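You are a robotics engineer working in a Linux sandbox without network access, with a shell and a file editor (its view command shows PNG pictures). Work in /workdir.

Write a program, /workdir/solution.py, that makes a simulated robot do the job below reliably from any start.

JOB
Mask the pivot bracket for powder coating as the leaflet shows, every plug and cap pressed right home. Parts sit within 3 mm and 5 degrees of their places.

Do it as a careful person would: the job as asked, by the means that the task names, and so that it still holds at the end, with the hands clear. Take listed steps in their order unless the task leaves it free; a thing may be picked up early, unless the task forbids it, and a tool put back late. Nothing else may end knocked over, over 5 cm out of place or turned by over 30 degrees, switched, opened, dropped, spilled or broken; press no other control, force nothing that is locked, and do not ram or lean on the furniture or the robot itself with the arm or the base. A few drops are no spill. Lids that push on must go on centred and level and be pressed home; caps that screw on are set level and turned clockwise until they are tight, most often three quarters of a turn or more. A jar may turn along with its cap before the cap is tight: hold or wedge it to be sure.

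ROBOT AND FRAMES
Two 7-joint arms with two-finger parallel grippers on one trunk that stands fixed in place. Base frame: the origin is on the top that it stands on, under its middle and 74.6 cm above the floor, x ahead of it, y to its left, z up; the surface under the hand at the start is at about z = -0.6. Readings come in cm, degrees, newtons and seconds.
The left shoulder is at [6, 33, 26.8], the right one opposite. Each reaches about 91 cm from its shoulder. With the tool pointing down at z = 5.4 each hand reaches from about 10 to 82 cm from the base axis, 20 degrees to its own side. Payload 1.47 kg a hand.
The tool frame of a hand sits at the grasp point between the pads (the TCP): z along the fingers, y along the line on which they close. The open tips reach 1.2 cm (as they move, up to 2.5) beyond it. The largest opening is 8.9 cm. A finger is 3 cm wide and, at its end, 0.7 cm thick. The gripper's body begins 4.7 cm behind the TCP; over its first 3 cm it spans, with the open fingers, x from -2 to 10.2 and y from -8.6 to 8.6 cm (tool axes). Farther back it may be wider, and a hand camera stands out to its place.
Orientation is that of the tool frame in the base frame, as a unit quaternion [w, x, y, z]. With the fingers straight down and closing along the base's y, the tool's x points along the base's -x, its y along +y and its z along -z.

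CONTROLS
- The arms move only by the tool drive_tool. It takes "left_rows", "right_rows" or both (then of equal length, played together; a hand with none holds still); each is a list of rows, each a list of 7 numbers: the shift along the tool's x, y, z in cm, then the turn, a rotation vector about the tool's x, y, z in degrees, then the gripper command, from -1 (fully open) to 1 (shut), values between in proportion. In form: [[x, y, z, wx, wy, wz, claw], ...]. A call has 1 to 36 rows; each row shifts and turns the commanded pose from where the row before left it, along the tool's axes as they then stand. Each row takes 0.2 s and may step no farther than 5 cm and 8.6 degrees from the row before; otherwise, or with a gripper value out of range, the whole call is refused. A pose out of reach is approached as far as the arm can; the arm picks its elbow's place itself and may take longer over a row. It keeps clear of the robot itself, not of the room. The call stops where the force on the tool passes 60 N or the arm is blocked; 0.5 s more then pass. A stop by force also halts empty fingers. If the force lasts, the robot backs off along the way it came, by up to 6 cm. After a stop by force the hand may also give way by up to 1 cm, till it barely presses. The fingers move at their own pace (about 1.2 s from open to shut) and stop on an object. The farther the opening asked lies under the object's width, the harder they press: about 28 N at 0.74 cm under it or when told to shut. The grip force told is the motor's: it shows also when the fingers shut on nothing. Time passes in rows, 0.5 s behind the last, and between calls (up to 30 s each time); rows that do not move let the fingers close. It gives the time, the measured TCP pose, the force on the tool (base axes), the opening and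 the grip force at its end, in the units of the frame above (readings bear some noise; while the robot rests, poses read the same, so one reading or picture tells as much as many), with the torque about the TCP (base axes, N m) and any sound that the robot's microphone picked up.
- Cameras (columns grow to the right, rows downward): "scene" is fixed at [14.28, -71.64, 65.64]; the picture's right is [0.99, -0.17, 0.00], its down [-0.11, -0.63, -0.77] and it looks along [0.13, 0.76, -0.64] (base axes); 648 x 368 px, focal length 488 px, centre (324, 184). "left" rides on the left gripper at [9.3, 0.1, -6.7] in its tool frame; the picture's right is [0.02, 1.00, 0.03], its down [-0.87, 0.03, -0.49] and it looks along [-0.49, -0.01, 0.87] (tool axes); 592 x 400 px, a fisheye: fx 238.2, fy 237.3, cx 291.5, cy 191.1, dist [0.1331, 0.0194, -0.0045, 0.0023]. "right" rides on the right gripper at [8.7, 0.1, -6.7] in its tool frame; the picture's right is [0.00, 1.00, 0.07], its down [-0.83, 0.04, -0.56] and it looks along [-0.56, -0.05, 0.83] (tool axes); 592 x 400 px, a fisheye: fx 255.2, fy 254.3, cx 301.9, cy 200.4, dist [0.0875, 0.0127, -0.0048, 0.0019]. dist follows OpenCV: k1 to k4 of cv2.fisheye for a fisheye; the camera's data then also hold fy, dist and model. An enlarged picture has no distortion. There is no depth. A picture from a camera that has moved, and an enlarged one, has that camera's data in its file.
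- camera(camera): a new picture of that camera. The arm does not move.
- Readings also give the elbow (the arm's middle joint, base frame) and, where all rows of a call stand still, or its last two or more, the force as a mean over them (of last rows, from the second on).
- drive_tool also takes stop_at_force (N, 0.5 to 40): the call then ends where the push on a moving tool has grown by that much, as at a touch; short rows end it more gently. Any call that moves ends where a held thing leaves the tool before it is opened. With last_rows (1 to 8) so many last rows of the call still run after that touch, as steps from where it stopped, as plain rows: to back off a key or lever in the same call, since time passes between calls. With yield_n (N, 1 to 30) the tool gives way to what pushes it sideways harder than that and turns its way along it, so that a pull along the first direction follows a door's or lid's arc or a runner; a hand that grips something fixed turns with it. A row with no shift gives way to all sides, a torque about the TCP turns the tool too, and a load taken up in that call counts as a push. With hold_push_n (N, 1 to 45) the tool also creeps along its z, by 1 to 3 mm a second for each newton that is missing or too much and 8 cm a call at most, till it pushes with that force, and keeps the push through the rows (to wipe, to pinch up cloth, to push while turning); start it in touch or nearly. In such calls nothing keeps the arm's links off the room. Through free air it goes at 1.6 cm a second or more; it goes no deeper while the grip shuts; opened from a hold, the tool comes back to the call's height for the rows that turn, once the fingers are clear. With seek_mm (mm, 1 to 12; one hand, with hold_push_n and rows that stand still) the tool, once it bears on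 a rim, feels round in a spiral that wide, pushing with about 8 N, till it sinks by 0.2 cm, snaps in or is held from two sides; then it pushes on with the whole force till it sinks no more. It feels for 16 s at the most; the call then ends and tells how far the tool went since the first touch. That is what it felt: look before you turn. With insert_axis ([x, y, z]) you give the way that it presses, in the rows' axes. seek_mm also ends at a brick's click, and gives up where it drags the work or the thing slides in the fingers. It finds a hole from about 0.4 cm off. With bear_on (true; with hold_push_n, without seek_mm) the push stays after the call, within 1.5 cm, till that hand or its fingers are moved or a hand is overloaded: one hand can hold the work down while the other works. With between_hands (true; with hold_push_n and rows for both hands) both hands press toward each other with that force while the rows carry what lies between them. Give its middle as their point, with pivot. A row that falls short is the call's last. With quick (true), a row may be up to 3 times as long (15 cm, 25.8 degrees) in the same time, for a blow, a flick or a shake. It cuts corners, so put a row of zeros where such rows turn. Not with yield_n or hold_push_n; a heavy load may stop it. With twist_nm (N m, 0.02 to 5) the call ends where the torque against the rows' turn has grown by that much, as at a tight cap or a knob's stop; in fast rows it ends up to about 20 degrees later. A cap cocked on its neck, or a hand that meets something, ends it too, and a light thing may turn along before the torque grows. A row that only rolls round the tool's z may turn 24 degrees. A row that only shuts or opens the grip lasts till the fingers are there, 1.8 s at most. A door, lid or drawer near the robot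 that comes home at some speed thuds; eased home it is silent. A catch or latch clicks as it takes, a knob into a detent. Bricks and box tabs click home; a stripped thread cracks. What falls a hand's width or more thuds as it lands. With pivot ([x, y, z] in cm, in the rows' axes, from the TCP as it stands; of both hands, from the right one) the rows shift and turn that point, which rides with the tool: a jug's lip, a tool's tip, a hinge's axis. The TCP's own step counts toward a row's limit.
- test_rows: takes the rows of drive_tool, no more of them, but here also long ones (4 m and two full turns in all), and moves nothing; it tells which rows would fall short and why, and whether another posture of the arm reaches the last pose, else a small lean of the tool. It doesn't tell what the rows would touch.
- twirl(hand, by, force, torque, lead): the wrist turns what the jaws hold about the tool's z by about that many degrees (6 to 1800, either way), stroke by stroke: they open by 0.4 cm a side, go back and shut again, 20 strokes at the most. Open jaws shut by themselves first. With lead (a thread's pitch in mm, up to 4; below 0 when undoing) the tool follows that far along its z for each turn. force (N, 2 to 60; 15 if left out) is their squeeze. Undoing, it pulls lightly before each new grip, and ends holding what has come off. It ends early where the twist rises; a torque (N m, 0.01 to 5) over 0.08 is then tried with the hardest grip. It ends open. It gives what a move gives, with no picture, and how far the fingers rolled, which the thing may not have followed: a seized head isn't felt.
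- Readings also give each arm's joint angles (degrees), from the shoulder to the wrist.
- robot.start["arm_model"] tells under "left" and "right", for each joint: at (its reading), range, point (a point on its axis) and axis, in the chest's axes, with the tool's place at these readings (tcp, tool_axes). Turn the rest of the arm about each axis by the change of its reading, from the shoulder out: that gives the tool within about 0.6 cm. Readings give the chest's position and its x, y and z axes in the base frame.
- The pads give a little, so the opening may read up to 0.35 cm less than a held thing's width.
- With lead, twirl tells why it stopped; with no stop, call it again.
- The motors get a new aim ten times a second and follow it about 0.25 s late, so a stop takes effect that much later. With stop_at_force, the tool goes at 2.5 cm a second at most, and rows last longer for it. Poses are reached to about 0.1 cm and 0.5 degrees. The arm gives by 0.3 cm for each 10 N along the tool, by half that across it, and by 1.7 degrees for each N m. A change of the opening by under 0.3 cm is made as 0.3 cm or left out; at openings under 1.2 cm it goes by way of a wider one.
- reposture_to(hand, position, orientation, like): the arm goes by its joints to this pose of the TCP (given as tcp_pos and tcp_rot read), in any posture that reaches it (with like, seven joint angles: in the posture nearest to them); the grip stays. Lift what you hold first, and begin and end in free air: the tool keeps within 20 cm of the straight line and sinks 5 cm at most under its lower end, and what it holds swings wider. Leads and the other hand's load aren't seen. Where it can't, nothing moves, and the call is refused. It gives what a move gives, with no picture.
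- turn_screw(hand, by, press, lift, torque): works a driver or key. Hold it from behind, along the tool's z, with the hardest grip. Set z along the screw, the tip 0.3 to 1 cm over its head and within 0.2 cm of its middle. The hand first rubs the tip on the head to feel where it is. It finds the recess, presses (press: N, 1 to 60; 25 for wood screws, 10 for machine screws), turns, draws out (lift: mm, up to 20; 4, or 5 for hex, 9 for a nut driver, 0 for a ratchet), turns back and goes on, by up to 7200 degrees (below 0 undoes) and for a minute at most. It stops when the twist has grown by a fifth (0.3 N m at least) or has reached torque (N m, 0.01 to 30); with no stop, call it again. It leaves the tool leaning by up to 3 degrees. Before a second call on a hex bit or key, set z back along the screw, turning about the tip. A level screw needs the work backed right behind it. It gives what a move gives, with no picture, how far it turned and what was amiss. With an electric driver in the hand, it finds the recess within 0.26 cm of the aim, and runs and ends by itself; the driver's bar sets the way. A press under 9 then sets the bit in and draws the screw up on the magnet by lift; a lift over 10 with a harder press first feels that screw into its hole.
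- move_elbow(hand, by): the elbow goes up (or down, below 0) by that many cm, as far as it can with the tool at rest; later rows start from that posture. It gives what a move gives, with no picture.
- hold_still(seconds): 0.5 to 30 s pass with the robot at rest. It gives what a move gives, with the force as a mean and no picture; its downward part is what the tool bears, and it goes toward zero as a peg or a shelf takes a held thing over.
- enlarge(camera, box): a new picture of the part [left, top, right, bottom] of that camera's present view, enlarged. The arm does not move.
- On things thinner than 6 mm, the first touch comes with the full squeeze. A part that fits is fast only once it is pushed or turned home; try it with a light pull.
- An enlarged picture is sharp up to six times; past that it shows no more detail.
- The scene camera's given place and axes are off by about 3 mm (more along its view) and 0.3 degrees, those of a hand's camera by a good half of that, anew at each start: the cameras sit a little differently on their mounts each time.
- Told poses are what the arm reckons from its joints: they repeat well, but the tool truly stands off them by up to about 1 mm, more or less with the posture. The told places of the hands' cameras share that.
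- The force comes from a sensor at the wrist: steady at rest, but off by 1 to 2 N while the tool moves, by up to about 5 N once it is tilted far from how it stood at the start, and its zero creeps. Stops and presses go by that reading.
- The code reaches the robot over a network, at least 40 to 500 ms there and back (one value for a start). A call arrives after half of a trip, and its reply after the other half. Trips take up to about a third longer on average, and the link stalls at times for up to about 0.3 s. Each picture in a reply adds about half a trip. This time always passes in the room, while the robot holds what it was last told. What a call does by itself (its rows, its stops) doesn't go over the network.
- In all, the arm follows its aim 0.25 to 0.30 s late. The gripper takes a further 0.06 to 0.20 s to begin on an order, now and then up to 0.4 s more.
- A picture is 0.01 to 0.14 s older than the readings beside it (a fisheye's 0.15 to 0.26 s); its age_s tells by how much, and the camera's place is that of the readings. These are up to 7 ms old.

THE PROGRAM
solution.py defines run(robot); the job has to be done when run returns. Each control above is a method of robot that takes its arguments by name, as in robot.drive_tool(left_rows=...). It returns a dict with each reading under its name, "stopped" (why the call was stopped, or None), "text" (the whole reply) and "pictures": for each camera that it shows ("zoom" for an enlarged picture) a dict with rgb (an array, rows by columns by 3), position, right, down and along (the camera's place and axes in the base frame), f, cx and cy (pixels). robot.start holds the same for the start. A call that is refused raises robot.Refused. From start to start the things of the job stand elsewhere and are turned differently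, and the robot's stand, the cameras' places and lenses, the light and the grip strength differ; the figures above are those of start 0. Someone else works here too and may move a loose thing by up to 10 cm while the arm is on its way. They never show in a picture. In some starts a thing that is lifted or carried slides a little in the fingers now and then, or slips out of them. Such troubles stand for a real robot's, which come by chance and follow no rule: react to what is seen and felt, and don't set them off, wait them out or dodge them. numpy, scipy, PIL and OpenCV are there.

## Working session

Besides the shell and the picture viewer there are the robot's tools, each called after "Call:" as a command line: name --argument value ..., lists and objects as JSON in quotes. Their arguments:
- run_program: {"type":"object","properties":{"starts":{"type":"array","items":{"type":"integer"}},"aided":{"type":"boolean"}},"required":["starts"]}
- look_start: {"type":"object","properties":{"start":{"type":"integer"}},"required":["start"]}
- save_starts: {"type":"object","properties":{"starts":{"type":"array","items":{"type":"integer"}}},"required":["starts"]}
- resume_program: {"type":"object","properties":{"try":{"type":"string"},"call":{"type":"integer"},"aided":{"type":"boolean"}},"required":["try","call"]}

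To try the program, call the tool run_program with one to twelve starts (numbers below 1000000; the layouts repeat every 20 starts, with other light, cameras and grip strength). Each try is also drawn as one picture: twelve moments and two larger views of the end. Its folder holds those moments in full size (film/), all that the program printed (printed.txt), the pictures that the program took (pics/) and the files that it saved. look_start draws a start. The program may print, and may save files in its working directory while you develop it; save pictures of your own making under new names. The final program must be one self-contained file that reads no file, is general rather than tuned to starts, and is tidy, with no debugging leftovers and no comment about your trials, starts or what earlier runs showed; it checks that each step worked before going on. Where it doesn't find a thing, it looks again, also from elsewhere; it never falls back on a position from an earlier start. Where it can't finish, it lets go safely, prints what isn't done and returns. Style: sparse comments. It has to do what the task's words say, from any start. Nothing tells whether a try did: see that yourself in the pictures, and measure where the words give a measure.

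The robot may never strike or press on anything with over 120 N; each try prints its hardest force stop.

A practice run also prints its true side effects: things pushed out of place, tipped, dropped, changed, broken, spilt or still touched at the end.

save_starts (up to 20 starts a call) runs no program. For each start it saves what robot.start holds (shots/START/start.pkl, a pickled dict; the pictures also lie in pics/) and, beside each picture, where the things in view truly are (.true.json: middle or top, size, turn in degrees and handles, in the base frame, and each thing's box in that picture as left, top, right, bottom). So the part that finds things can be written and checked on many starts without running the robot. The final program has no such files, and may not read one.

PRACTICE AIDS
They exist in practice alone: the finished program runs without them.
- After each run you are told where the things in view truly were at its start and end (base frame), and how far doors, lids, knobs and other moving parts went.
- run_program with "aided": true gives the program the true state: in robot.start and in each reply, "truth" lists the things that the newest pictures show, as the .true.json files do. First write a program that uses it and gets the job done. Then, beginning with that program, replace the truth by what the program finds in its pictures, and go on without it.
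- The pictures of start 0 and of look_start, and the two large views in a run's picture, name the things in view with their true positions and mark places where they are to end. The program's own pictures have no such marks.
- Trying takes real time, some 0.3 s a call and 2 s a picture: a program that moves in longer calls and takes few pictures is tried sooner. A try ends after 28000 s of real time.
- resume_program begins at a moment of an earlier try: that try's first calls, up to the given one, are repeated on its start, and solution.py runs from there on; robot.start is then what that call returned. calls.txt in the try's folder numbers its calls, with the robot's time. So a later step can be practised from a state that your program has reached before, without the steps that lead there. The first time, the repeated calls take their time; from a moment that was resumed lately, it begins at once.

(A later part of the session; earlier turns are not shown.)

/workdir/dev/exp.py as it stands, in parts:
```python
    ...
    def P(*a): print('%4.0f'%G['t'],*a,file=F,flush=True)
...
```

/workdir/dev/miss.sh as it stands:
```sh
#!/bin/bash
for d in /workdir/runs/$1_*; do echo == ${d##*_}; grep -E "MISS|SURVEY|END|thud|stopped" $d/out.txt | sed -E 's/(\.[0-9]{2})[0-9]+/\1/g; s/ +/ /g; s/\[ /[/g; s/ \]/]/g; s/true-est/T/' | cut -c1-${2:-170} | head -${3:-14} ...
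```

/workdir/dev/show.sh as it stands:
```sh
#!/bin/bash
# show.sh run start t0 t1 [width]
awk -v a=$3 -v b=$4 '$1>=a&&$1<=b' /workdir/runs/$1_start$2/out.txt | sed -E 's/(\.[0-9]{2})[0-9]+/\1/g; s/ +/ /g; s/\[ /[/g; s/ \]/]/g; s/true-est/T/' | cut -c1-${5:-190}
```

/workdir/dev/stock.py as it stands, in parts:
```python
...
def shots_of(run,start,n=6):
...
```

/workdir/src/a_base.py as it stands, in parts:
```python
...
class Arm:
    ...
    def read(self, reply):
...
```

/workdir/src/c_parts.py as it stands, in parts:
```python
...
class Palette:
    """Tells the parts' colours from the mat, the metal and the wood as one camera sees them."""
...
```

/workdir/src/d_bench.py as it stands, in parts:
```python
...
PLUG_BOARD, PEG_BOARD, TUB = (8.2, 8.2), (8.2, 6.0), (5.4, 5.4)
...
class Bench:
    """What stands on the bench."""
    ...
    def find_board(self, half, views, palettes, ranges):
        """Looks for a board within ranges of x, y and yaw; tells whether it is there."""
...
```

Call:
run_program --starts '[12,64,65,66,67,68,69,70,71,72]'

```text
start 12: the program ran to its end; ended at 1203 s after 1075 calls; force stops 3, the hardest at 63 N; side effects: none; picture: runs/048_start12/film.png
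truly, at the start (base frame, cm): medium masking plug middle [26.3, 17.1, 1.4], turned -166.0 degrees; medium masking plug middle [26.5, 11.6, 1.4], turned 134.0 degrees; large masking plug middle [26.2, 22.6, 1.4], turned 89.0 degrees; small masking plug middle [20.7, 22.4, 1.4], turned -138.0 degrees; small masking plug middle [20.8, 16.9, 1.4], turned 144.0 degrees; small masking plug middle [37.3, 14.4, -0.1], turned 79.0 degrees; small masking plug middle [18.8, 32.6, -0.1], turned -12.0 degrees; small masking plug middle [15.3, 16.8, 1.4], turned 53.0 degrees; thin masking cap middle [41.5, -35.5, 2.3], turned 42.0 degrees; thin masking cap middle [43.2, -40.9, 2.3], turned -148.0 degrees; thin masking cap middle [34.7, -37.6, 2.3], turned 58.0 degrees; thin masking cap middle [38.3, -41.5, 2.3], turned -44.0 degrees; wide masking cap middle [38.6, -28.6, 2.6], turned 114.0 degrees; wide masking cap middle [31.7, -33.8, 2.6], turned 74.0 degrees; leaflet middle [62.6, -10.5, 12.4], turned -76.0 degrees; plug board middle [20.8, 16.9, 0.0], turned -88.0 degrees
truly, at the end (base frame, cm): medium masking plug middle [41.1, -14.4, 5.3], turned 99.0 degrees; medium masking plug middle [38.1, 4.6, 5.3], turned 98.0 degrees; large masking plug middle [38.5, -5.1, 3.8], turned 34.0 degrees; small masking plug middle [32.4, 4.1, 2.0], turned -52.0 degrees; small masking plug middle [33.6, -5.8, 2.0], turned 176.0 degrees; small masking plug middle [43.0, 0.2, 8.0], turned -132.0 degrees; small masking plug middle [44.4, -8.7, 8.0], turned -105.0 degrees; small masking plug middle [35.5, -15.7, 2.0], turned -173.0 degrees; thin masking cap middle [37.8, -0.1, 2.9], turned -158.0 degrees; thin masking cap middle [39.3, -10.0, 2.9], turned 36.0 degrees; thin masking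 cap middle [34.6, -10.8, 2.9], turned 136.0 degrees; thin masking cap middle [33.0, -0.9, 2.9], turned 29.0 degrees; wide masking cap middle [42.0, 6.1, 9.2], turned 172.0 degrees; wide masking cap middle [45.3, -14.6, 9.3], turned 136.0 degrees; peg board middle [37.6, -36.8, 0.5], turned -73.0 degrees; plug board middle [20.8, 17.0, 0.0], turned -88.0 degrees

start 64: the program ran to its end; ended at 1070 s after 966 calls; force stops 0; side effects: none; picture: runs/048_start64/film.png
truly, at the start (base frame, cm): medium masking plug middle [26.9, 12.2, 2.1], turned 5.0 degrees; medium masking plug middle [27.3, 6.7, 2.1], turned 157.0 degrees; large masking plug middle [35.9, 30.5, 1.5], turned -144.0 degrees; small masking plug middle [21.0, 17.2, 2.1], turned -145.0 degrees; small masking plug middle [21.4, 11.8, 2.1], turned 66.0 degrees; small masking plug middle [21.8, 6.3, 2.1], turned 80.0 degrees; small masking plug middle [15.5, 16.8, 2.1], turned -60.0 degrees; small masking plug middle [15.9, 11.4, 2.1], turned -175.0 degrees; thin masking cap middle [28.6, -41.7, 3.0], turned -31.0 degrees; thin masking cap middle [42.6, -42.6, 0.5], turned -147.0 degrees; thin masking cap middle [24.8, -41.2, 3.0], turned -176.0 degrees; thin masking cap middle [20.7, -48.2, 3.0], turned -46.0 degrees; wide masking cap middle [27.9, -37.5, 3.3], turned -39.0 degrees; wide masking cap middle [22.6, -37.4, 3.3], turned 9.0 degrees; leaflet middle [60.9, -21.6, 13.1], turned -94.0 degrees; peg board middle [25.9, -42.5, 1.3], turned -101.0 degrees
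truly, at the end (base frame, cm): medium masking plug middle [37.6, -20.5, 6.1], turned -88.0 degrees; medium masking plug middle [36.9, -1.3, 6.1], turned 92.0 degrees; large masking plug middle [36.1, -11.0, 4.5], turned 110.0 degrees; small masking plug middle [31.1, -1.1, 2.7], turned -130.0 degrees; small masking plug middle [31.9, -21.1, 2.7], turned 52.0 degrees; small masking plug middle [31.2, -11.1, 2.7], turned 79.0 degrees; small masking plug middle [41.5, -15.2, 8.7], turned 1.0 degrees; small masking plug middle [41.2, -6.2, 8.7], turned -129.0 degrees; thin masking cap middle [36.0, -6.0, 3.6], turned 74.0 degrees; thin masking cap middle [31.5, -16.1, 3.6], turned 124.0 degrees; thin masking cap middle [36.3, -16.0, 3.6], turned -27.0 degrees; thin masking cap middle [31.2, -6.2, 3.6], turned 28.0 degrees; wide masking cap middle [40.9, -0.3, 9.9], turned -24.0 degrees; wide masking cap middle [41.8, -21.2, 9.9], turned 10.0 degrees; peg board middle [25.9, -42.5, 1.3], turned -101.0 degrees; leaflet middle [60.9, -21.6, 13.1], turned -94.0 degrees

start 65: the program ran to its end; ended at 1305 s after 1157 calls; force stops 0; side effects: none; picture: runs/048_start65/film.png
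truly, at the start (base frame, cm): medium masking plug middle [43.6, 19.3, 1.9], turned 6.0 degrees; medium masking plug middle [45.2, 9.6, 0.7], turned 34.0 degrees; large masking plug middle [44.1, 24.8, 1.9], turned 31.0 degrees; small masking plug middle [38.6, 25.3, 1.9], turned -142.0 degrees; small masking plug middle [38.1, 19.8, 1.9], turned 41.0 degrees; small masking plug middle [27.8, 10.8, 0.5], turned -100.0 degrees; small masking plug middle [28.1, 34.1, 0.5], turned -174.0 degrees; small masking plug middle [32.6, 20.2, 1.9], turned 39.0 degrees; thin masking cap middle [32.0, -38.5, 0.3], turned -107.0 degrees; thin masking cap middle [23.9, -41.4, 2.8], turned -115.0 degrees; thin masking cap middle [21.1, -37.0, 2.8], turned 131.0 degrees; thin masking cap middle [17.3, -38.1, 2.8], turned 93.0 degrees; wide masking cap middle [27.2, -33.7, 3.1], turned -103.0 degrees; wide masking cap middle [25.7, -29.2, 3.1], turned 9.0 degrees; leaflet middle [60.3, -5.1, 12.9], turned -92.0 degrees; plug board middle [38.1, 19.8, 0.6], turned -95.0 degrees
truly, at the end (base frame, cm): medium masking plug middle [38.7, 0.5, 5.9], turned -99.0 degrees; medium masking plug middle [35.6, -18.5, 5.8], turned 84.0 degrees; large masking plug middle [36.1, -8.8, 4.4], turned -74.0 degrees; small masking plug middle [31.1, -8.0, 2.5], turned 173.0 degrees; small masking plug middle [29.9, -17.9, 2.5], turned -19.0 degrees; small masking plug middle [40.5, -14.1, 8.5], turned 131.0 degrees; small masking plug middle [41.9, -5.2, 8.5], turned -121.0 degrees; small masking plug middle [33.1, 1.8, 2.5], turned -35.0 degrees; thin masking cap middle [30.5, -13.0, 3.4], turned 95.0 degrees; thin masking cap middle [36.9, -3.9, 3.4], turned 21.0 degrees; thin masking cap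 middle [35.3, -13.7, 3.4], turned 9.0 degrees; thin masking cap middle [32.1, -3.1, 3.4], turned 91.0 degrees; wide masking cap middle [42.9, 0.7, 9.7], turned 3.0 degrees; wide masking cap middle [39.5, -20.0, 9.7], turned -5.0 degrees; peg board middle [24.0, -36.8, 1.1], turned -126.0 degrees; plug board middle [38.1, 19.8, 0.6], turned -95.0 degrees

start 66: the program ran to its end; ended at 991 s after 957 calls; force stops 0; side effects: none; picture: runs/048_start66/film.png
truly, at the start (base frame, cm): medium masking plug middle [32.6, 17.7, 1.5], turned 65.0 degrees; medium masking plug middle [28.3, 14.3, 1.5], turned 51.0 degrees; large masking plug middle [47.1, 31.6, 0.9], turned -93.0 degrees; small masking plug middle [33.4, 25.5, 1.5], turned 8.0 degrees; small masking plug middle [29.1, 22.0, 1.5], turned 29.0 degrees; small masking plug middle [24.8, 18.5, 1.5], turned -160.0 degrees; small masking plug middle [45.6, 39.9, 0.1], turned -31.0 degrees; small masking plug middle [25.6, 26.3, 1.5], turned -76.0 degrees; thin masking cap middle [23.7, -20.1, 2.4], turned 48.0 degrees; thin masking cap middle [20.4, -24.0, 2.4], turned 61.0 degrees; thin masking cap middle [17.9, -19.3, 2.4], turned 172.0 degrees; thin masking cap middle [19.2, -33.9, -0.1], turned -118.0 degrees; wide masking cap middle [22.7, -15.2, 2.7], turned -84.0 degrees; wide masking cap middle [18.3, -12.8, 2.7], turned 130.0 degrees; plug board middle [29.1, 22.0, 0.1], turned -141.0 degrees; leaflet middle [61.9, 2.6, 12.5], turned -100.0 degrees
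truly, at the end (base frame, cm): medium masking plug middle [40.1, 3.9, 5.4], turned 80.0 degrees; medium masking plug middle [36.6, -15.0, 5.4], turned 80.0 degrees; large masking plug middle [37.3, -5.3, 4.0], turned 162.0 degrees; small masking plug middle [32.3, -4.4, 2.1], turned -37.0 degrees; small masking plug middle [30.9, -14.3, 2.1], turned -31.0 degrees; small masking plug middle [43.2, -1.8, 8.1], turned -145.0 degrees; small masking plug middle [41.6, -10.7, 8.1], turned -176.0 degrees; small masking plug middle [34.5, 5.4, 2.1], turned -46.0 degrees; thin masking cap middle [38.2, -0.4, 3.0], turned 153.0 degrees; thin masking cap middle [36.4, -10.2, 3.0], turned 137.0 degrees; thin masking cap middle [33.4, 0.5, 3.0], turned 97.0 degrees; thin masking cap middle [31.6, -9.4, 3.0], turned 101.0 degrees; wide masking cap middle [44.3, 4.1, 9.3], turned -114.0 degrees; wide masking cap middle [40.5, -16.6, 9.4], turned 85.0 degrees; plug board middle [29.1, 22.0, 0.1], turned -141.0 degrees; peg board middle [18.6, -19.9, 0.6], turned -102.0 degrees

start 67: the program ran to its end; ended at 1617 s after 1430 calls; force stops 1, the hardest at 60 N; side effects: none; picture: runs/048_start67/film.png
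truly, at the start (base frame, cm): medium masking plug middle [25.6, 13.5, 1.5], turned 0.0 degrees; medium masking plug middle [24.9, 8.0, 1.5], turned 59.0 degrees; large masking plug middle [30.8, 21.1, 0.9], turned -136.0 degrees; small masking plug middle [20.8, 19.6, 1.5], turned -179.0 degrees; small masking plug middle [20.1, 14.2, 1.5], turned -175.0 degrees; small masking plug middle [19.4, 8.7, 1.5], turned 172.0 degrees; small masking plug middle [23.5, 35.0, 0.1], turned 90.0 degrees; small masking plug middle [14.6, 14.8, 1.5], turned -155.0 degrees; thin masking cap middle [42.1, -37.9, 2.4], turned -7.0 degrees; thin masking cap middle [43.4, -43.0, 2.4], turned 13.0 degrees; thin masking cap middle [35.0, -39.0, 1.7], turned 121.0 degrees; thin masking cap middle [35.4, -43.9, 1.7], turned 38.0 degrees; wide masking cap middle [41.5, -28.8, 2.7], turned 14.0 degrees; wide masking cap middle [34.7, -32.0, 2.7], turned 175.0 degrees; peg board middle [38.9, -36.7, 0.7], turned -77.0 degrees; leaflet middle [68.7, -4.9, 12.5], turned -74.0 degrees
truly, at the end (base frame, cm): medium masking plug middle [43.8, -16.7, 5.5], turned -81.0 degrees; medium masking plug middle [40.6, 2.2, 5.5], turned -79.0 degrees; large masking plug middle [41.1, -7.5, 3.9], turned 149.0 degrees; small masking plug middle [47.0, -11.0, 8.1], turned 166.0 degrees; small masking plug middle [34.9, 1.6, 2.1], turned 159.0 degrees; small masking plug middle [36.2, -8.3, 2.1], turned 172.0 degrees; small masking plug middle [45.5, -2.1, 8.1], turned -132.0 degrees; small masking plug middle [38.3, -18.1, 2.1], turned -171.0 degrees; thin masking cap middle [35.6, -3.4, 3.1], turned 34.0 degrees; thin masking cap middle [37.3, -13.2, 3.0], turned 59.0 degrees; thin masking cap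 middle [42.0, -12.4, 3.0], turned -59.0 degrees; thin masking cap middle [40.3, -2.6, 3.0], turned -165.0 degrees; wide masking cap middle [44.5, 3.7, 9.3], turned 73.0 degrees; wide masking cap middle [48.1, -16.9, 9.3], turned -125.0 degrees; peg board middle [38.9, -36.6, 0.7], turned -77.0 degrees; offcuts tub middle [56.0, 50.2, 3.9], turned -104.0 degrees

start 68: the program ran to its end; ended at 985 s after 988 calls; force stops 0; side effects: none; picture: runs/048_start68/film.png
truly, at the start (base frame, cm): medium masking plug middle [35.1, 34.1, 2.1], turned -162.0 degrees; medium masking plug middle [37.9, 29.4, 2.1], turned -54.0 degrees; large masking plug middle [32.3, 38.8, 2.1], turned -60.0 degrees; small masking plug middle [27.6, 36.0, 2.1], turned 141.0 degrees; small masking plug middle [30.4, 31.3, 2.1], turned 172.0 degrees; small masking plug middle [33.2, 26.6, 2.1], turned -139.0 degrees; small masking plug middle [22.8, 33.2, 2.1], turned -143.0 degrees; small masking plug middle [25.6, 28.5, 2.1], turned -67.0 degrees; thin masking cap middle [42.9, -31.0, 3.0], turned 135.0 degrees; thin masking cap middle [39.6, -36.2, 3.0], turned 158.0 degrees; thin masking cap middle [35.8, -28.4, 2.3], turned 162.0 degrees; thin masking cap middle [34.8, -33.2, 3.0], turned -176.0 degrees; wide masking cap middle [41.8, -27.5, 3.3], turned -130.0 degrees; wide masking cap middle [37.9, -24.5, 3.3], turned 83.0 degrees; leaflet middle [63.5, -0.3, 13.1], turned -81.0 degrees; offcuts tub middle [52.1, 54.6, 4.7], turned -74.0 degrees
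truly, at the end (base frame, cm): medium masking plug middle [40.0, -9.5, 6.0], turned 103.0 degrees; medium masking plug middle [35.3, 9.1, 6.1], turned -76.0 degrees; large masking plug middle [36.6, -0.5, 4.6], turned -165.0 degrees; small masking plug middle [34.6, -11.3, 2.7], turned 36.0 degrees; small masking plug middle [29.6, 8.1, 2.7], turned 143.0 degrees; small masking plug middle [31.7, -1.7, 2.7], turned -170.0 degrees; small masking plug middle [42.7, -3.5, 8.7], turned -113.0 degrees; small masking plug middle [40.5, 5.2, 8.7], turned -52.0 degrees; thin masking cap middle [37.8, -5.3, 3.6], turned -91.0 degrees; thin masking cap middle [35.3, 4.4, 3.6], turned -143.0 degrees; thin masking cap middle [33.2, -6.5, 3.6], turned 132.0 degrees; thin masking cap middle [30.7, 3.2, 3.6], turned -116.0 degrees; wide masking cap middle [44.2, -9.3, 9.9], turned -57.0 degrees; wide masking cap middle [39.0, 11.0, 9.9], turned 144.0 degrees; plug board middle [30.4, 31.3, 0.8], turned -59.0 degrees; peg board middle [39.9, -30.4, 1.3], turned -100.0 degrees

start 69: the program ran to its end; ended at 1225 s after 1112 calls; force stops 0; side effects: none; picture: runs/048_start69/film.png
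truly, at the start (base frame, cm): medium masking plug middle [26.8, 25.5, 1.7], turned 25.0 degrees; medium masking plug middle [29.9, 20.9, 1.7], turned 120.0 degrees; large masking plug middle [23.7, 30.0, 1.7], turned 81.0 degrees; small masking plug middle [19.2, 26.9, 1.7], turned -7.0 degrees; small masking plug middle [22.3, 22.3, 1.7], turned -105.0 degrees; small masking plug middle [25.4, 17.8, 1.7], turned 2.0 degrees; small masking plug middle [5.0, 11.0, 0.2], turned 127.0 degrees; small masking plug middle [17.8, 19.2, 1.7], turned -142.0 degrees; thin masking cap middle [42.7, -42.0, 2.6], turned 139.0 degrees; thin masking cap middle [41.8, -46.4, 2.6], turned 165.0 degrees; thin masking cap middle [39.1, -41.8, 1.9], turned -34.0 degrees; thin masking cap middle [36.6, -45.4, 2.6], turned 13.0 degrees; wide masking cap middle [47.2, -36.2, 2.9], turned -67.0 degrees; wide masking cap middle [40.0, -34.0, 2.2], turned -35.0 degrees; leaflet middle [59.5, 3.8, 12.7], turned -62.0 degrees; plug board middle [22.3, 22.3, 0.3], turned -56.0 degrees
truly, at the end (base frame, cm): medium masking plug middle [39.2, -15.1, 5.6], turned -59.0 degrees; medium masking plug middle [29.5, 1.5, 5.6], turned 121.0 degrees; large masking plug middle [33.4, -7.4, 4.1], turned 81.0 degrees; small masking plug middle [24.4, -1.1, 2.3], turned 128.0 degrees; small masking plug middle [34.5, -18.3, 2.3], turned -1.0 degrees; small masking plug middle [29.1, -9.9, 2.3], turned 32.0 degrees; small masking plug middle [40.1, -8.6, 8.3], turned 106.0 degrees; small masking plug middle [35.6, -0.9, 8.3], turned -52.0 degrees; thin masking cap middle [30.9, -3.1, 3.2], turned -41.0 degrees; thin masking cap middle [35.9, -11.7, 3.2], turned -94.0 degrees; thin masking cap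 middle [31.8, -14.1, 3.2], turned -177.0 degrees; thin masking cap middle [26.7, -5.5, 3.2], turned 131.0 degrees; wide masking cap middle [32.6, 4.3, 9.5], turned 38.0 degrees; wide masking cap middle [43.2, -13.8, 9.5], turned 143.0 degrees; offcuts tub middle [38.1, 50.7, 4.4], turned -58.0 degrees; peg board middle [42.5, -40.3, 0.8], turned -110.0 degrees

start 70: the program ran to its end; ended at 1239 s after 1036 calls; force stops 1, the hardest at 60 N; side effects: none; picture: runs/048_start70/film.png
truly, at the start (base frame, cm): medium masking plug middle [40.7, 23.4, 2.0], turned -47.0 degrees; medium masking plug middle [39.3, 18.0, 2.0], turned 39.0 degrees; large masking plug middle [51.8, 22.1, 1.4], turned -40.0 degrees; small masking plug middle [36.7, 30.1, 2.0], turned -84.0 degrees; small masking plug middle [35.4, 24.7, 2.0], turned 139.0 degrees; small masking plug middle [34.0, 19.4, 2.0], turned 104.0 degrees; small masking plug middle [31.4, 31.5, 2.0], turned -40.0 degrees; small masking plug middle [30.0, 26.1, 2.0], turned 67.0 degrees; thin masking cap middle [39.3, -35.8, 2.9], turned 12.0 degrees; thin masking cap middle [41.4, -39.2, 2.2], turned 76.0 degrees; thin masking cap middle [36.3, -33.0, 2.9], turned 155.0 degrees; thin masking cap middle [19.3, -32.8, 0.4], turned -169.0 degrees; wide masking cap middle [42.4, -26.9, 3.2], turned 48.0 degrees; wide masking cap middle [34.1, -28.6, 3.2], turned 64.0 degrees; leaflet middle [62.3, -12.9, 12.9], turned -96.0 degrees; peg board middle [37.9, -33.5, 1.1], turned -99.0 degrees
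truly, at the end (base frame, cm): medium masking plug middle [39.4, 5.6, 5.8], turned -97.0 degrees; medium masking plug middle [36.2, -13.3, 5.9], turned -99.0 degrees; large masking plug middle [36.8, -3.7, 4.4], turned -130.0 degrees; small masking plug middle [33.9, 7.0, 2.6], turned 180.0 degrees; small masking plug middle [31.8, -2.8, 2.6], turned 79.0 degrees; small masking plug middle [30.5, -12.7, 2.6], turned 42.0 degrees; small masking plug middle [42.6, -0.1, 8.6], turned -100.0 degrees; small masking plug middle [41.1, -9.0, 8.6], turned 54.0 degrees; thin masking cap middle [37.6, 1.2, 3.5], turned 123.0 degrees; thin masking cap middle [32.9, 2.0, 3.5], turned 138.0 degrees; thin masking cap middle [35.9, -8.6, 3.5], turned -66.0 degrees; thin masking cap middle [31.2, -7.8, 3.5], turned 172.0 degrees; wide masking cap middle [40.1, -14.9, 9.8], turned 91.0 degrees; wide masking cap middle [43.7, 5.8, 9.8], turned 110.0 degrees; peg board middle [37.9, -33.5, 1.1], turned -99.0 degrees; plug board middle [35.4, 24.7, 0.6], turned -105.0 degrees

start 71: the program ran to its end; ended at 965 s after 965 calls; force stops 0; side effects: none; picture: runs/048_start71/film.png
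truly, at the start (base frame, cm): medium masking plug middle [33.5, 37.9, 2.3], turned 27.0 degrees; medium masking plug middle [18.4, 20.9, 1.1], turned 130.0 degrees; large masking plug middle [31.1, 42.9, 2.3], turned -94.0 degrees; small masking plug middle [26.2, 40.6, 2.3], turned 75.0 degrees; small masking plug middle [28.5, 35.6, 2.3], turned -1.0 degrees; small masking plug middle [30.8, 30.6, 2.3], turned 47.0 degrees; small masking plug middle [21.2, 38.2, 2.3], turned 155.0 degrees; small masking plug middle [23.5, 33.3, 2.3], turned -102.0 degrees; thin masking cap middle [26.9, -26.8, 3.2], turned 174.0 degrees; thin masking cap middle [30.6, -30.5, 3.2], turned 64.0 degrees; thin masking cap middle [22.6, -28.5, 3.2], turned -153.0 degrees; thin masking cap middle [20.5, -31.4, 3.2], turned 49.0 degrees; wide masking cap middle [24.6, -18.7, 3.5], turned 177.0 degrees; wide masking cap middle [18.3, -23.2, 3.5], turned -164.0 degrees; offcuts tub middle [60.2, 51.3, 4.8], turned -149.0 degrees; plug board middle [28.5, 35.6, 0.9], turned -65.0 degrees
truly, at the end (base frame, cm): medium masking plug middle [30.1, -7.3, 6.2], turned -89.0 degrees; medium masking plug middle [29.9, 11.9, 6.2], turned 91.0 degrees; large masking plug middle [28.9, 2.3, 4.7], turned 131.0 degrees; small masking plug middle [24.2, 12.3, 2.9], turned -60.0 degrees; small masking plug middle [24.4, -7.7, 2.9], turned -15.0 degrees; small masking plug middle [23.9, 2.3, 2.9], turned 16.0 degrees; small masking plug middle [34.1, -2.1, 8.9], turned 155.0 degrees; small masking plug middle [34.0, 6.9, 8.9], turned -87.0 degrees; thin masking cap middle [28.9, -2.7, 3.8], turned -154.0 degrees; thin masking cap middle [28.8, 7.3, 3.8], turned 138.0 degrees; thin masking cap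 middle [24.0, 7.3, 3.8], turned 176.0 degrees; thin masking cap middle [24.1, -2.7, 3.8], turned 43.0 degrees; wide masking cap middle [34.2, -8.2, 10.1], turned 168.0 degrees; wide masking cap middle [34.0, 12.8, 10.1], turned 122.0 degrees; plug board middle [28.5, 35.6, 0.9], turned -65.0 degrees; peg board middle [23.2, -27.0, 1.4], turned -67.0 degrees

start 72: the program ran to its end; ended at 1281 s after 1061 calls; force stops 2, the hardest at 60 N; side effects: none; picture: runs/048_start72/film.png
truly, at the start (base frame, cm): medium masking plug middle [26.3, 17.1, 1.4], turned -166.0 degrees; medium masking plug middle [26.5, 11.6, 1.4], turned 134.0 degrees; large masking plug middle [26.2, 22.6, 1.4], turned 89.0 degrees; small masking plug middle [20.7, 22.4, 1.4], turned -138.0 degrees; small masking plug middle [20.8, 16.9, 1.4], turned 144.0 degrees; small masking plug middle [37.3, 14.4, -0.1], turned 79.0 degrees; small masking plug middle [18.5, 32.6, -0.1], turned -12.0 degrees; small masking plug middle [15.3, 16.8, 1.4], turned 53.0 degrees; thin masking cap middle [41.5, -35.5, 2.3], turned 42.0 degrees; thin masking cap middle [43.2, -40.9, 2.3], turned -148.0 degrees; thin masking cap middle [34.7, -37.6, 2.3], turned 58.0 degrees; thin masking cap middle [38.3, -41.5, 2.3], turned -44.0 degrees; wide masking cap middle [38.6, -28.6, 2.6], turned 114.0 degrees; wide masking cap middle [31.7, -33.8, 2.6], turned 74.0 degrees; leaflet middle [62.6, -10.5, 12.4], turned -76.0 degrees; peg board middle [37.6, -36.8, 0.5], turned -73.0 degrees
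truly, at the end (base frame, cm): medium masking plug middle [41.1, -14.4, 5.3], turned 109.0 degrees; medium masking plug middle [38.1, 4.6, 5.3], turned 98.0 degrees; large masking plug middle [38.5, -5.1, 3.8], turned 89.0 degrees; small masking plug middle [32.4, 4.1, 2.0], turned -50.0 degrees; small masking plug middle [33.6, -5.8, 2.0], turned 174.0 degrees; small masking plug middle [43.0, 0.2, 8.0], turned -130.0 degrees; small masking plug middle [44.4, -8.7, 8.0], turned -124.0 degrees; small masking plug middle [35.5, -15.7, 2.0], turned 174.0 degrees; thin masking cap middle [39.3, -10.0, 2.9], turned -169.0 degrees; thin masking cap middle [34.6, -10.7, 2.9], turned -129.0 degrees; thin masking cap middle [33.0, -0.9, 2.9], turned 133.0 degrees; thin masking cap middle [37.8, -0.1, 2.9], turned 89.0 degrees; wide masking cap middle [42.0, 6.1, 9.2], turned 171.0 degrees; wide masking cap middle [45.3, -14.6, 9.2], turned 134.0 degrees; peg board middle [37.6, -36.8, 0.5], turned -73.0 degrees; plug board middle [20.8, 16.9, 0.0], turned -88.0 degrees
```

```bash
cd /workdir && cp -r src backup/src_048 && dev/miss.sh 048 170 | grep -v "heard: snap" | grep -v "inspects\|END"; echo; grep -c "tug True" runs/048_start*/out.txt | tr '\n' ' ' | sed 's/runs.048_start//g; s/.out.txt//g'; echo; grep -B3 -A4 "tug False" runs/048_start*/out.txt | cut -c15-170 | sed 's/.out.txt//'
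```

```text
== start12
== start64
 86 SURVEY 1
== start65
 81 SURVEY 1
 127 SURVEY 0
== start66
== start67
 87 SURVEY 1
 136 SURVEY 0
 203 MISS in pick : the grip missed | [26.3 14.34 3.65] -135.00 60 [3.1 19. 5.4 144.2 46.3 69.8 -164.6] 2.52 0.1 ['pick']
 487 MISS in pick : the fingers met something | [21.61 19.96 3.95] -164.93 20.10 [-19.1 -24.9 53.3 167.5 43.4 53.5 -170.2] 2.2 0.5 ['pick']
 577 MISS in insert : the part does not go on | [35.41 0.8 6.98] -119.99 -5.11 [-63.6 -25.6 112.8 132.5 28. 42.6 -90.8] 1.31 17.2 ['insert']
 586 MISS in lay_down : there is no room to lay the part down | [32.56 37.04 32.46] -100.0 20 [-28.9 -33.9 3.5 131.5 18. 94. -126.6] 1.31 17.1 ['lay_down']
 593 MISS in lay_down : there is no room to lay the part down | [32.58 37. 32.36] -100.0 20 [-29. -33.4 3.5 131.3 18.2 94.3 -126.7] 1.31 17.9 ['lay_down']
1061 MISS in pick : the fingers met something | [43.5 -42.97 4.58] 60.25 -0.04 [-21.2 5.3 6.1 145.7 -1.1 29.2 -74.2] 2.2 0.5 ['pick']
1084 MISS in pick : the fingers met something | [41.99 -37.99 4.55] 60.10 -0.02 [-11.9 1.6 3.9 150.6 0.2 28.3 -68.2] 2.2 0.1 ['pick']
1212 MISS in insert : the part has slid in the fingers | [39.67 -12.37 6.02] 180.0 -25.22 [-5.8 0.2 34.3 153.5 -73.4 12.4 -81.2] 1.28 10.8 ['insert', 'start_cap']
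1223 MISS in lay_down : there is no room to lay the part down | [32.23 -37.26 32.9] 100.0 20 [-2.6 -35.9 -15.9 131.5 9. 91.8 -115.2] 1.28 11.3 ['lay_down']
1230 MISS in lay_down : there is no room to lay the part down | [32.36 -37.19 32.85] 100.0 20 [-3.2 -35.5 -15.3 131.4 9.4 91.7 -115.4] 1.28 10.8 ['lay_down']
1348 MISS in pick : the fingers met something | [43.41 -42.94 4.57] 29.90 -0.02 [-12.6 5. -2.2 146.2 0.3 28.7 -45.] 2.2 0.1 ['pick']
== start68
== start69
 818 MISS in insert : the part has slid in the fingers | [35.53 -12.16 7.23] 45.00 0.06 [-29.8 -9.3 66.9 150.6 15. 33.6 -20.8] 1.28 13.9 ['insert', 'start_cap']
== start70
 364 ! [] stopped in row 13 (left hand): the held thing left the tool; the commanded pose is now the F [0.2 0. 0.]
 364 MISS in go : stopped in row 13 (left hand): the held thing left the tool; the commanded pose is now the measured one | [32.07 -0.42 13.58] -144.83 -0.14 [18.4 -1.5 3
== start71
== start72
 90 SURVEY 1
 857 MISS in insert : the part has slid in the fingers | [38.79 -9.91 9.2] 165.0 2.19 [15.6 0.9 18.8 140.6 2.1 39.9 -132.1] 1.31 13.8 ['insert']

12:8 64:8 65:8 66:3 67:8 68:8 69:8 70:8 71:1 72:8 
12- 581  inspect < yaw -120 tilt -36 dheld [-0.01 -0.    0.02] dlean 0.1 s0.67 dframe [-0.    0.01  0.04] w 1.28 16.1 
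12- 587   push 5 1.25/2 1.17/5 lat [ 0.03 -0.09 -0.02] 1N
12- 592   push 17 1.09/10 0.88/12 0.71/15 0.71/21 lat [-0.02  0.03  0.01] 1N
12: 597   tug False 0.1
12- 599   push 5 0.95/2 0.87/7 lat [ 0.03 -0.06 -0.02] 1N
12- 606   push 17 0.95/10 0.86/12 0.52/12 0.50/19 lat [-0.04  0.07 -0.  ] 2N
12- 610   tug True 4.3
12- 616  seated True 

12- 710  inspect < yaw -135 tilt -36 dheld [0.03 0.04 0.05] dlean -0.0 s0.55 dframe [-0.    0.03  0.06] w 1.28 15.4 
12- 716   push 5 1.41/2 1.34/7 lat [ 0.11 -0.06 -0.08] 1N
12- 721   push 17 1.23/11 1.06/12 0.76/12 0.67/16 0.51/20 lat [ 0.28  0.09 -0.21] 8N
12: 726   tug False 0.2
12- 728   push 5 0.63/6 lat [ 0.03 -0.03 -0.03] 2N
12- 735   push 17 0.96/10 0.86/14 0.85/16 0.82/22 lat [-0.    0.07 -0.  ] 3N
12: 740   tug False 0.3
12- 742  inspect < yaw -135 tilt 0 dheld [ 0.13 -0.05  0.18] dlean -10.0 s0.57 dframe [-0.02  0.01  0.01] w 1.28 15.5 
12- 746  inspect < yaw -120 tilt 10 dheld [-0.    0.01  0.01] dlean 0.6 s0.69 dframe [-0.03 -0.01 -0.01] w 1.28 15.8 
12- 753   push 5 1.05/3 1.02/8 lat [ 0.   -0.03  0.  ] 3N
12- 756   push 17 0.89/12 0.61/11 0.58/17 lat [-0.05  0.05 -0.01] 1N
```

```bash
cd /workdir && dev/show.sh 048 67 0 260 200 | grep -v "push\|tug"; echo ...; dev/show.sh 048 67 465 650 200
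```

```text
 45 cal <F [41.21 -7.44 1.73] 9.8> [0.15 -0.12 0.01 0.01 0.04 -0.01]
 87 cal <F [41.17 -7.49 1.62] 9.7> [-0.05 -0.03 0.13 -0.07 0.05 0.08]
 87 stock (<F [17.86 14.44 -0.78] 262.8>) <F [59.56 -7.59 -0.78] 15.8> <F [56. 50.16 -0.78] -14.4> [2, 1, 5, 4, 4] 13s
 87 SURVEY 1
 136 stock (<F [20.4 16.43 -0.67] -7.3>) <F [59.46 -7.4 -0.67] 15.8> <F [56.09 50.72 -0.67] -13.8> [2, 1, 5, 4, 2] 13s
 136 SURVEY 0
 166 stock (<F [17.83 14.47 -0.78] 262.7>) <F [59.56 -7.59 -0.78] 16.0> <F [56.09 50.72 -0.67] -13.8> [2, 1, 5, 4, 4] 8s
 166 FIT <medium plug [25.4 13.7 0.92] tilt 0 h 133 s0.88>
 185 looked left [2, 1, 5, 4, 4] 3s
 185 plan seat <medium plug [25.59 13.71 1.03] tilt 0 h 88 s0.84> -> (2.48 <H 1.6 2.5> ([26.44 14.56 3.67] 225 60)) 1s
 203 MISS in pick : the grip missed | [26.3 14.34 3.65] -135.00 60 [3.1 19. 5.4 144.2 46.3 69.8 -164.6] 2.52 0.1 ['pick']
 210 FIT <medium plug [24.88 8.11 1.03] tilt 0 h 97 s0.92>
 215 looked left [2, 1, 5, 4, 4] 3s
 215 plan seat <medium plug [24.85 8. 1.79] tilt 6 h 86 s0.68> -> (2.10 <H 1.6 2.5> ([25.06 8.78 4.48] 255 55)) 1s
 233 picked [-1.71 -0. 2.2] lean -60 w 1.57 18.3 
 242 inspect < yaw -170 tilt -30 dheld [0.01 0. 0.02] dlean 3.7 s0.83 dframe [0.01 -0.03 -0.04] w 1.57 18.7 
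...
 471 looked left [1, 0, 5, 4, 4] 2s
 471 plan seat <small plug [20.78 19.86 1.03] tilt 0 h 133 s0.80> -> (0.53 <H 1.3 2.2> ([21.36 20.02 3.62] 195 20)) 1s
 487 MISS in pick : the fingers met something | [21.61 19.96 3.95] -164.93 20.10 [-19.1 -24.9 53.3 167.5 43.4 53.5 -170.2] 2.2 0.5 ['pick']
 494 FIT <small plug [20.08 14.22 1.62] tilt 0 h 124 s0.48>
 498 looked left [1, 0, 5, 4, 4] 1s
 498 plan seat <small plug [19.94 14.04 2.09] tilt 5 h 96 s0.61> -> (0.47 <H 1.3 2.2> ([19.84 13.65 4.8] 255 -10)) 2s
 516 picked [0.07 -0. 2.73] lean 5 w 1.28 16.3 
 521 inspect < yaw -120 tilt -5 dheld [0.12 -0.02 0.11] dlean 2.1 s0.62 dframe [0.03 0.11 0.08] w 1.28 16.7 
 525 push 5 1.85/9 lat [0. -0.03 -0.] 2N
 527 inspect < yaw -120 tilt -5 dheld [0. 0.03 0.] dlean 0.1 s0.64 dframe [0.02 0.08 0.05] w 1.28 17.8 
 530 push 5 1.78/10 lat [0.02 -0.11 -0.] 3N
 532 inspect < yaw -120 tilt -5 dheld [-0. 0.03 0.] dlean -0.3 s0.63 dframe [0.04 0.09 0.06] w 1.31 17.9 
 537 push 5 1.56/3 1.49/10 lat [0.09 -0.03 -0.01] 3N
 539 inspect < yaw -120 tilt -5 dheld [0.01 0.05 0.02] dlean 0.4 s0.67 dframe [0.08 0.1 0.07] w 1.31 17.8 
 543 push 5 1.78/2 1.77/11 lat [0.01 -0.08 -0.] 3N
 545 inspect < yaw -120 tilt -5 dheld [-0.03 -0.04 -0.03] dlean -0.7 s0.62 dframe [0.07 0.09 0.04] w 1.31 17.9 
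 549 push 5 1.77/2 1.79/11 lat [0.03 -0.02 -0.] 3N
 551 inspect < yaw -120 tilt -5 dheld [0.01 -0. 0.01] dlean -0.2 s0.58 dframe [0.03 0.09 0.05] w 1.31 17.5 
 554 push 5 1.78/4 1.78/12 lat [0.02 -0.08 -0.] 2N
 556 inspect < yaw -120 tilt -5 dheld [-0.02 0.02 -0.01] dlean -0.0 s0.57 dframe [0.04 0.09 0.04] w 1.31 17.4 
 560 push 5 1.52/8 lat [0.01 -0.06 -0.] 3N
 562 inspect < yaw -120 tilt -5 dheld [0.02 -0.05 0.02] dlean -0.4 s0.54 dframe [0.04 0.08 0.06] w 1.31 17.3 
 565 push 5 1.79/7 lat [0.04 0.01 -0.] 3N
 567 inspect < yaw -120 tilt -5 dheld [-0.03 0.02 -0.02] dlean 0.3 s0.59 dframe [0.05 0.09 0.05] w 1.31 17.4 
 570 push 5 1.78/6 lat [0.02 -0.06 -0.] 2N
 572 inspect < yaw -120 tilt -5 dheld [0.03 0.04 0.03] dlean -0.3 s0.61 dframe [0.05 0.09 0.05] w 1.31 17.0 
 575 push 5 1.78/8 lat [-0.01 -0.09 0.] 3N
 577 MISS in insert : the part does not go on | [35.41 0.8 6.98] -119.99 -5.11 [-63.6 -25.6 112.8 132.5 28. 42.6 -90.8] 1.31 17.2 ['insert']
 586 MISS in lay_down : there is no room to lay the part down | [32.56 37.04 32.46] -100.0 20 [-28.9 -33.9 3.5 131.5 18. 94. -126.6] 1.31 17.1 ['lay_down']
 593 MISS in lay_down : there is no room to lay the part down | [32.58 37. 32.36] -100.0 20 [-29. -33.4 3.5 131.3 18.2 94.3 -126.7] 1.31 17.9 ['lay_down']
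 624 laid <small plug [32.37 35.55 1.44] tilt 27 h -101 s0.00>
 627 FIT <small plug [19.26 8.64 1.87] tilt 4 h -154 s0.56>
 632 looked left [1, 0, 5, 4, 4] 1s
 632 plan seat <small plug [19.41 8.76 1.56] tilt 3 h 57 s0.94> -> (0.04 <H 1.3 2.2> ([19.41 8.76 4.03] 225 0)) 0s
 647 picked [0.04 -0. 2.48] lean -3 w 1.28 16.7 
```

```bash
cd /workdir && cat dev/stock.py; grep -n "def match_outline" -B32 -A48 src/b_scene.py
```

```text
exec(open('/workdir/dev/lib.py').read())
import re,os
def shots_of(run,start,n=6):
    d=f'/workdir/runs/{run}_start{start}';L=open(d+'/out.txt').read()
    cal=re.findall(r'cal <F \[(.*?)\] (.*?)> \[(.*?)\]',L)[-2:]
    F=[Frame(np.array(c[0].split(),float),float(c[1])) for c in cal];M=[np.array(c[2].split(),float) for c in cal]
    names=sorted([f[:-4] for f in os.listdir(d+'/pics') if f.endswith('png') and not f.startswith('000')],key=lambda f:int(f.split('_')[0]))
    S=[]
    for i,nm in enumerate(names):
        side=nm.split('_')[1]
        if side!='zoom' and int(nm.split('_')[0])<85:
            vs=[run_view(run,start,x,side,8.87) for x in names[i:i+3]]
            for v in vs[1:]: v.tool,v.tcp=vs[0].tool,vs[0].tcp
            for v in vs: v.correct(M[side=='right'])
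            S.append((side,vs[0],vs[1:]))
    return S,F
if __name__=='__main__':
    S,F=shots_of(sys.argv[1],int(sys.argv[2]))
    mo=match_outline
    def match_outline(*a):
        f,s=mo(*a);print('  match',f.origin,'%.1f %.2f'%(f.yaw,s));global LAST;LAST=a;return f,s
    for fr in F:
        b=Bench(fr,[]);P={h:Palette([t for s in S if s[0]==h for t in s[2]],b) for h in('left','right')}
        print([p.gain for p in P.values()])
        print(b.find_board(PLUG_BOARD,[s[1] for s in S],[P[s[0]] for s in S],[(8, 60), (-56, 56), (0, 81)]))
        print(b.find_board(PEG_BOARD,[s[1] for s in S],[P[s[0]] for s in S],[(8, 60), (-56, 56), (0, 171)]))
        print(b.find_board(PLUG_BOARD,[s[1] for s in S],[P[s[0]] for s in S],[(19, 22), (15, 18), (-9, 9)]))
18-        return ndimage.map_coordinates(image, places, order=1, mode='nearest')
19-    return np.stack([sample(image[..., k], pixels) for k in range(image.shape[2])], -1)
20-
21-
22-def grey(view):
23-    return cv2.GaussianBlur(view.rgb.astype(np.float32).mean(2), (0, 0), 1.0) + 15
24-
25-
26-def hues(rgb):
27-    """The logarithms of red over green and of green over blue."""
28-    return -np.diff(np.log(rgb), axis=-1)
29-
30-
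31-def line(a, b, count):
32-    """Points along a line and its direction at each."""
33-    a, b = np.array(a, float), np.array(b, float)
34-    return a + (b - a) * (np.arange(count)[:, None] + 0.5) / count, np.tile(unit(b - a), (count, 1))
35-
36-
37-def circle(centre, radius, count, u=X, v=Y):
38-    t = np.arange(count)[:, None] * 2 * np.pi / count
39-    return centre + radius * (np.cos(t) * u + np.sin(t) * v), np.cos(t) * v - np.sin(t) * u
40-
41-
42-def outline(corners, spacing):
43-    return [line(a, b, int(norm(np.subtract(a, b)) / spacing) + 1) for a, b in zip(corners, corners[1:])]
44-
45-
46-def joined(curves):
47-    return np.vstack([c[0] for c in curves]), np.vstack([c[1] for c in curves])
48-
49-
50:def match_outline(views, images, curves, ranges, steps, full, depth=0):
51-    """The frame at which curves are best seen, bright on their left and dark on their right.
52-
53-    ranges and steps are those of x, y, z and yaw; bright sides reach down from the curves by depth.
54-    Gives the frame and its score, which is 1 where the contrast is full all along.
55-    """
56-    points, along = joined(curves)
57-    left = unit(np.cross(Z, along))
58-    masked = [np.where(hand_mask(v), image, np.nan) for v, image in zip(views, images)]
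59-
60-    def darkest(view, image, spots):
61-        last = np.array(image.shape[::-1]) - 1
62-        cells = [np.clip(np.rint(view.project(spots - d * Z)).astype(int), 0, last) for d in {0, depth}]
63-        return np.min([image[c[..., 1], c[..., 0]] for c in cells], 0)
64-
65-    def scores(poses, reach):
66-        c, s = np.cos(np.radians(poses[:, 3:])), np.sin(np.radians(poses[:, 3:]))
67-        inner, outer = [np.stack([c * p[:, 0] - s * p[:, 1], s * p[:, 0] + c * p[:, 1], 0 * c + p[:, 2]], -1)
68-                        + poses[:, None, :3] for p in (points + reach * left, points - reach * left)]
69-        drop = np.clip([(darkest(v, m, inner) - darkest(v, m, outer)) / full for v, m in zip(views, masked)], -1, 1)
70-        nearness = np.array([(40 / norm(poses[:, None, :3] - v.eye, axis=-1)) ** 6 for v in views]) * np.isfinite(drop)
71-        return (np.nansum(drop * nearness, 0) / (nearness.sum(0) + 1e-9)).mean(1)
72-
73-    def grid(axes):
74-        return np.stack(np.meshgrid(*axes), -1).reshape(-1, 4)
75-
76-    coarse, steps = steps[0], np.array(steps, float)
77-    poses = grid([np.arange(a, b + 1e-6, s) for (a, b), s in zip(ranges, steps)])
78-    free = np.array([b > a for a, b in ranges])
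79-    for keep in (40, 16, 6, 3, 1):
80-        chunks = np.array_split(poses, len(poses) // 2000 + 1)
81-        score = np.concatenate([scores(chunk, max(0.8 * steps[0], 0.25)) for chunk in chunks])
82-        best = poses[np.argsort(-score)[:keep]]
83-        steps /= 2
84-        poses = np.unique((best[:, None] + grid([[-1, 0, 1]] * 4) * steps * free).reshape(-1, 4).round(4), axis=0)
85-    return Frame(best[0, :3], best[0, 3]), scores(best, 0.5 * coarse)[0]
86-
87-
88-def hand_mask(view):
89-    """Which pixels show the room rather than the hand or the lens's rim."""
90-    t, a = np.meshgrid(np.linspace(0, 1.08, 150), np.linspace(0, 2 * np.pi, 720))
91-    points = view.eye + 40 * np.stack([np.sin(t) * np.cos(a), np.sin(t) * np.sin(a), np.cos(t)], -1) @ view.axes.T
92-    u, v = np.rint(view.project(points[view.shows(points)])).astype(int).T
93-    mask = np.zeros(view.rgb.shape[:2], np.uint8)
94-    mask[v, u] = 1
95-    size = int(view.focal[0] / 100) * 2 + 1
96-    mask = cv2.morphologyEx(mask, cv2.MORPH_CLOSE, np.ones((size, size), np.uint8))
97-    mask[[0, -1]] = mask[:, [0, -1]] = 0
98-    return mask > 0
```

```bash
cd /workdir && nproc; cat > dev/boards.py <<'EOF'
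import sys;args=sys.argv[1:];__name__='x'
import types;sys.modules['x']=types.ModuleType('x')
exec(open('/workdir/dev/stock.py').read())
run,start=args[0].split('_start');start=int(start)
S,F=shots_of(run,start)
mo=match_outline;LOG=[]
def match_outline(*a):
    f,s=mo(*a);LOG.append('(%3.0f,%3.0f) %.2f'%(*f.origin[:2],s));return f,s
b=Bench(F[1],[]);P={h:Palette([t for s in S if s[0]==h for t in s[2]],b) for h in('left','right')}
W,PP=[s[1] for s in S],[P[s[0]] for s in S];out=''
for order in ((PEG_BOARD,PLUG_BOARD),(PLUG_BOARD,PEG_BOARD)):
    b.boards={}
    for h in order:
        r=b.find_board(h,W,PP,[(8,60),(-56,56),(0,171 if h==PEG_BOARD else 81)]);out+=' %s%s%s'%('peg' if h==PEG_BOARD else 'plug',LOG[-1],'+' if r else '-')
    out+=' |'
print(args[0],out)
EOF
ls -d runs/0{23,40,48}_start* | xargs -n1 basename | xargs -P4 -n1 python3 dev/boards.py 2>&1 | sort
```

```text
2
        ~~~~~~~~^^^^^^^^^^^
        ~~~~~~~~^^^^^^^^^^^
        ~~~~~~~~^^^^^^^^^^^
        ~~~~~~~~^^^^^^^^^^^
        ~~~~~~~~^^^^^^^^^^^
        ~~~~~~~~^^^^^^^^^^^
        ~~~~~~~~^^^^^^^^^^^
        ~~~~~~~~^^^^^^^^^^^
        ~~~~~~~~^^^^^^^^^^^
        ~~~~~~~~^^^^^^^^^^^
    S,F=shots_of(run,start)
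    S,F=shots_of(run,start)
    S,F=shots_of(run,start)
    S,F=shots_of(run,start)
    S,F=shots_of(run,start)
    S,F=shots_of(run,start)
    S,F=shots_of(run,start)
    S,F=shots_of(run,start)
    S,F=shots_of(run,start)
    S,F=shots_of(run,start)
  File "/workdir/dev/boards.py", line 5, in <module>
  File "/workdir/dev/boards.py", line 5, in <module>
  File "/workdir/dev/boards.py", line 5, in <module>
  File "/workdir/dev/boards.py", line 5, in <module>
  File "/workdir/dev/boards.py", line 5, in <module>
  File "/workdir/dev/boards.py", line 5, in <module>
  File "/workdir/dev/boards.py", line 5, in <module>
  File "/workdir/dev/boards.py", line 5, in <module>
  File "/workdir/dev/boards.py", line 5, in <module>
  File "/workdir/dev/boards.py", line 5, in <module>
  File "<string>", line 7, in shots_of
  File "<string>", line 7, in shots_of
  File "<string>", line 7, in shots_of
  File "<string>", line 7, in shots_of
  File "<string>", line 7, in shots_of
  File "<string>", line 7, in shots_of
  File "<string>", line 7, in shots_of
  File "<string>", line 7, in shots_of
  File "<string>", line 7, in shots_of
  File "<string>", line 7, in shots_of
040_start12  peg( 38,-37) 0.97+ plug( 21, 17) 0.84+ | plug( 36,-37) 0.63- peg( 38,-37) 0.97+ |
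040_start55  peg( 27, 11) 0.77+ plug( 37,-40) 0.61- | plug( 29, 13) 0.93+ peg( 38,-39) 0.96+ |
040_start60  peg( 26,-26) 0.97+ plug( 26, 30) 0.97+ | plug( 26, 30) 0.97+ peg( 26,-26) 0.97+ |
040_start61  peg( 31,-41) 0.98+ plug( 24, 15) 0.90+ | plug( 24, 15) 0.90+ peg( 31,-41) 0.98+ |
040_start62  peg( 27,-33) 0.95+ plug( 35, 27) 1.00+ | plug( 35, 27) 1.00+ peg( 27,-33) 0.95+ |
040_start63  peg( 19,-21) 0.99+ plug( 35, 29) 0.97+ | plug( 35, 29) 0.97+ peg( 19,-21) 0.99+ |
048_start12  peg( 38,-37) 0.98+ plug( 20, 17) 0.85+ | plug( 36,-37) 0.62- peg( 38,-37) 0.98+ |
048_start64  peg( 24, 12) 0.70+ plug( 24,-42) 0.58- | plug( 22, 12) 0.96+ peg( 26,-42) 0.91+ |
048_start65  peg( 24,-37) 0.97+ plug( 38, 20) 0.93+ | plug( 38, 20) 0.93+ peg( 24,-37) 0.97+ |
048_start66  peg( 19,-20) 0.97+ plug( 29, 22) 0.96+ | plug( 29, 22) 0.96+ peg( 19,-20) 0.97+ |
048_start67  peg( 17, 14) 0.78+ plug( 37,-37) 0.54- | plug( 20, 14) 0.98+ peg( 39,-37) 0.82+ |
048_start68  peg( 40,-30) 0.99+ plug( 30, 31) 0.89+ | plug( 30, 31) 0.89+ peg( 40,-30) 0.99+ |
048_start69  peg( 42,-40) 1.00+ plug( 22, 22) 0.97+ | plug( 22, 22) 0.97+ peg( 42,-40) 1.00+ |
048_start70  peg( 33, 26) 0.69- plug( 35, 25) 0.73+ | plug( 35, 25) 0.73+ peg( 38,-34) 0.87+ |
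048_start71  peg( 23,-27) 0.96+ plug( 29, 36) 0.95+ | plug( 29, 36) 0.95+ peg( 23,-27) 0.96+ |
048_start72  peg( 38,-37) 0.96+ plug( 21, 17) 0.98+ | plug( 21, 17) 0.98+ peg( 38,-37) 0.96+ |
FileNotFoundError: [Errno 2] No such file or directory: '/workdir/runs/023_start40/pics'
FileNotFoundError: [Errno 2] No such file or directory: '/workdir/runs/023_start41/pics'
FileNotFoundError: [Errno 2] No such file or directory: '/workdir/runs/023_start42/pics'
FileNotFoundError: [Errno 2] No such file or directory: '/workdir/runs/023_start43/pics'
FileNotFoundError: [Errno 2] No such file or directory: '/workdir/runs/023_start44/pics'
FileNotFoundError: [Errno 2] No such file or directory: '/workdir/runs/023_start45/pics'
FileNotFoundError: [Errno 2] No such file or directory: '/workdir/runs/023_start46/pics'
FileNotFoundError: [Errno 2] No such file or directory: '/workdir/runs/023_start47/pics'
FileNotFoundError: [Errno 2] No such file or directory: '/workdir/runs/023_start48/pics'
FileNotFoundError: [Errno 2] No such file or directory: '/workdir/runs/023_start49/pics'
Traceback (most recent call last):
Traceback (most recent call last):
Traceback (most recent call last):
Traceback (most recent call last):
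Traceback (most recent call last):
Traceback (most recent call last):
Traceback (most recent call last):
Traceback (most recent call last):
Traceback (most recent call last):
Traceback (most recent call last):
```

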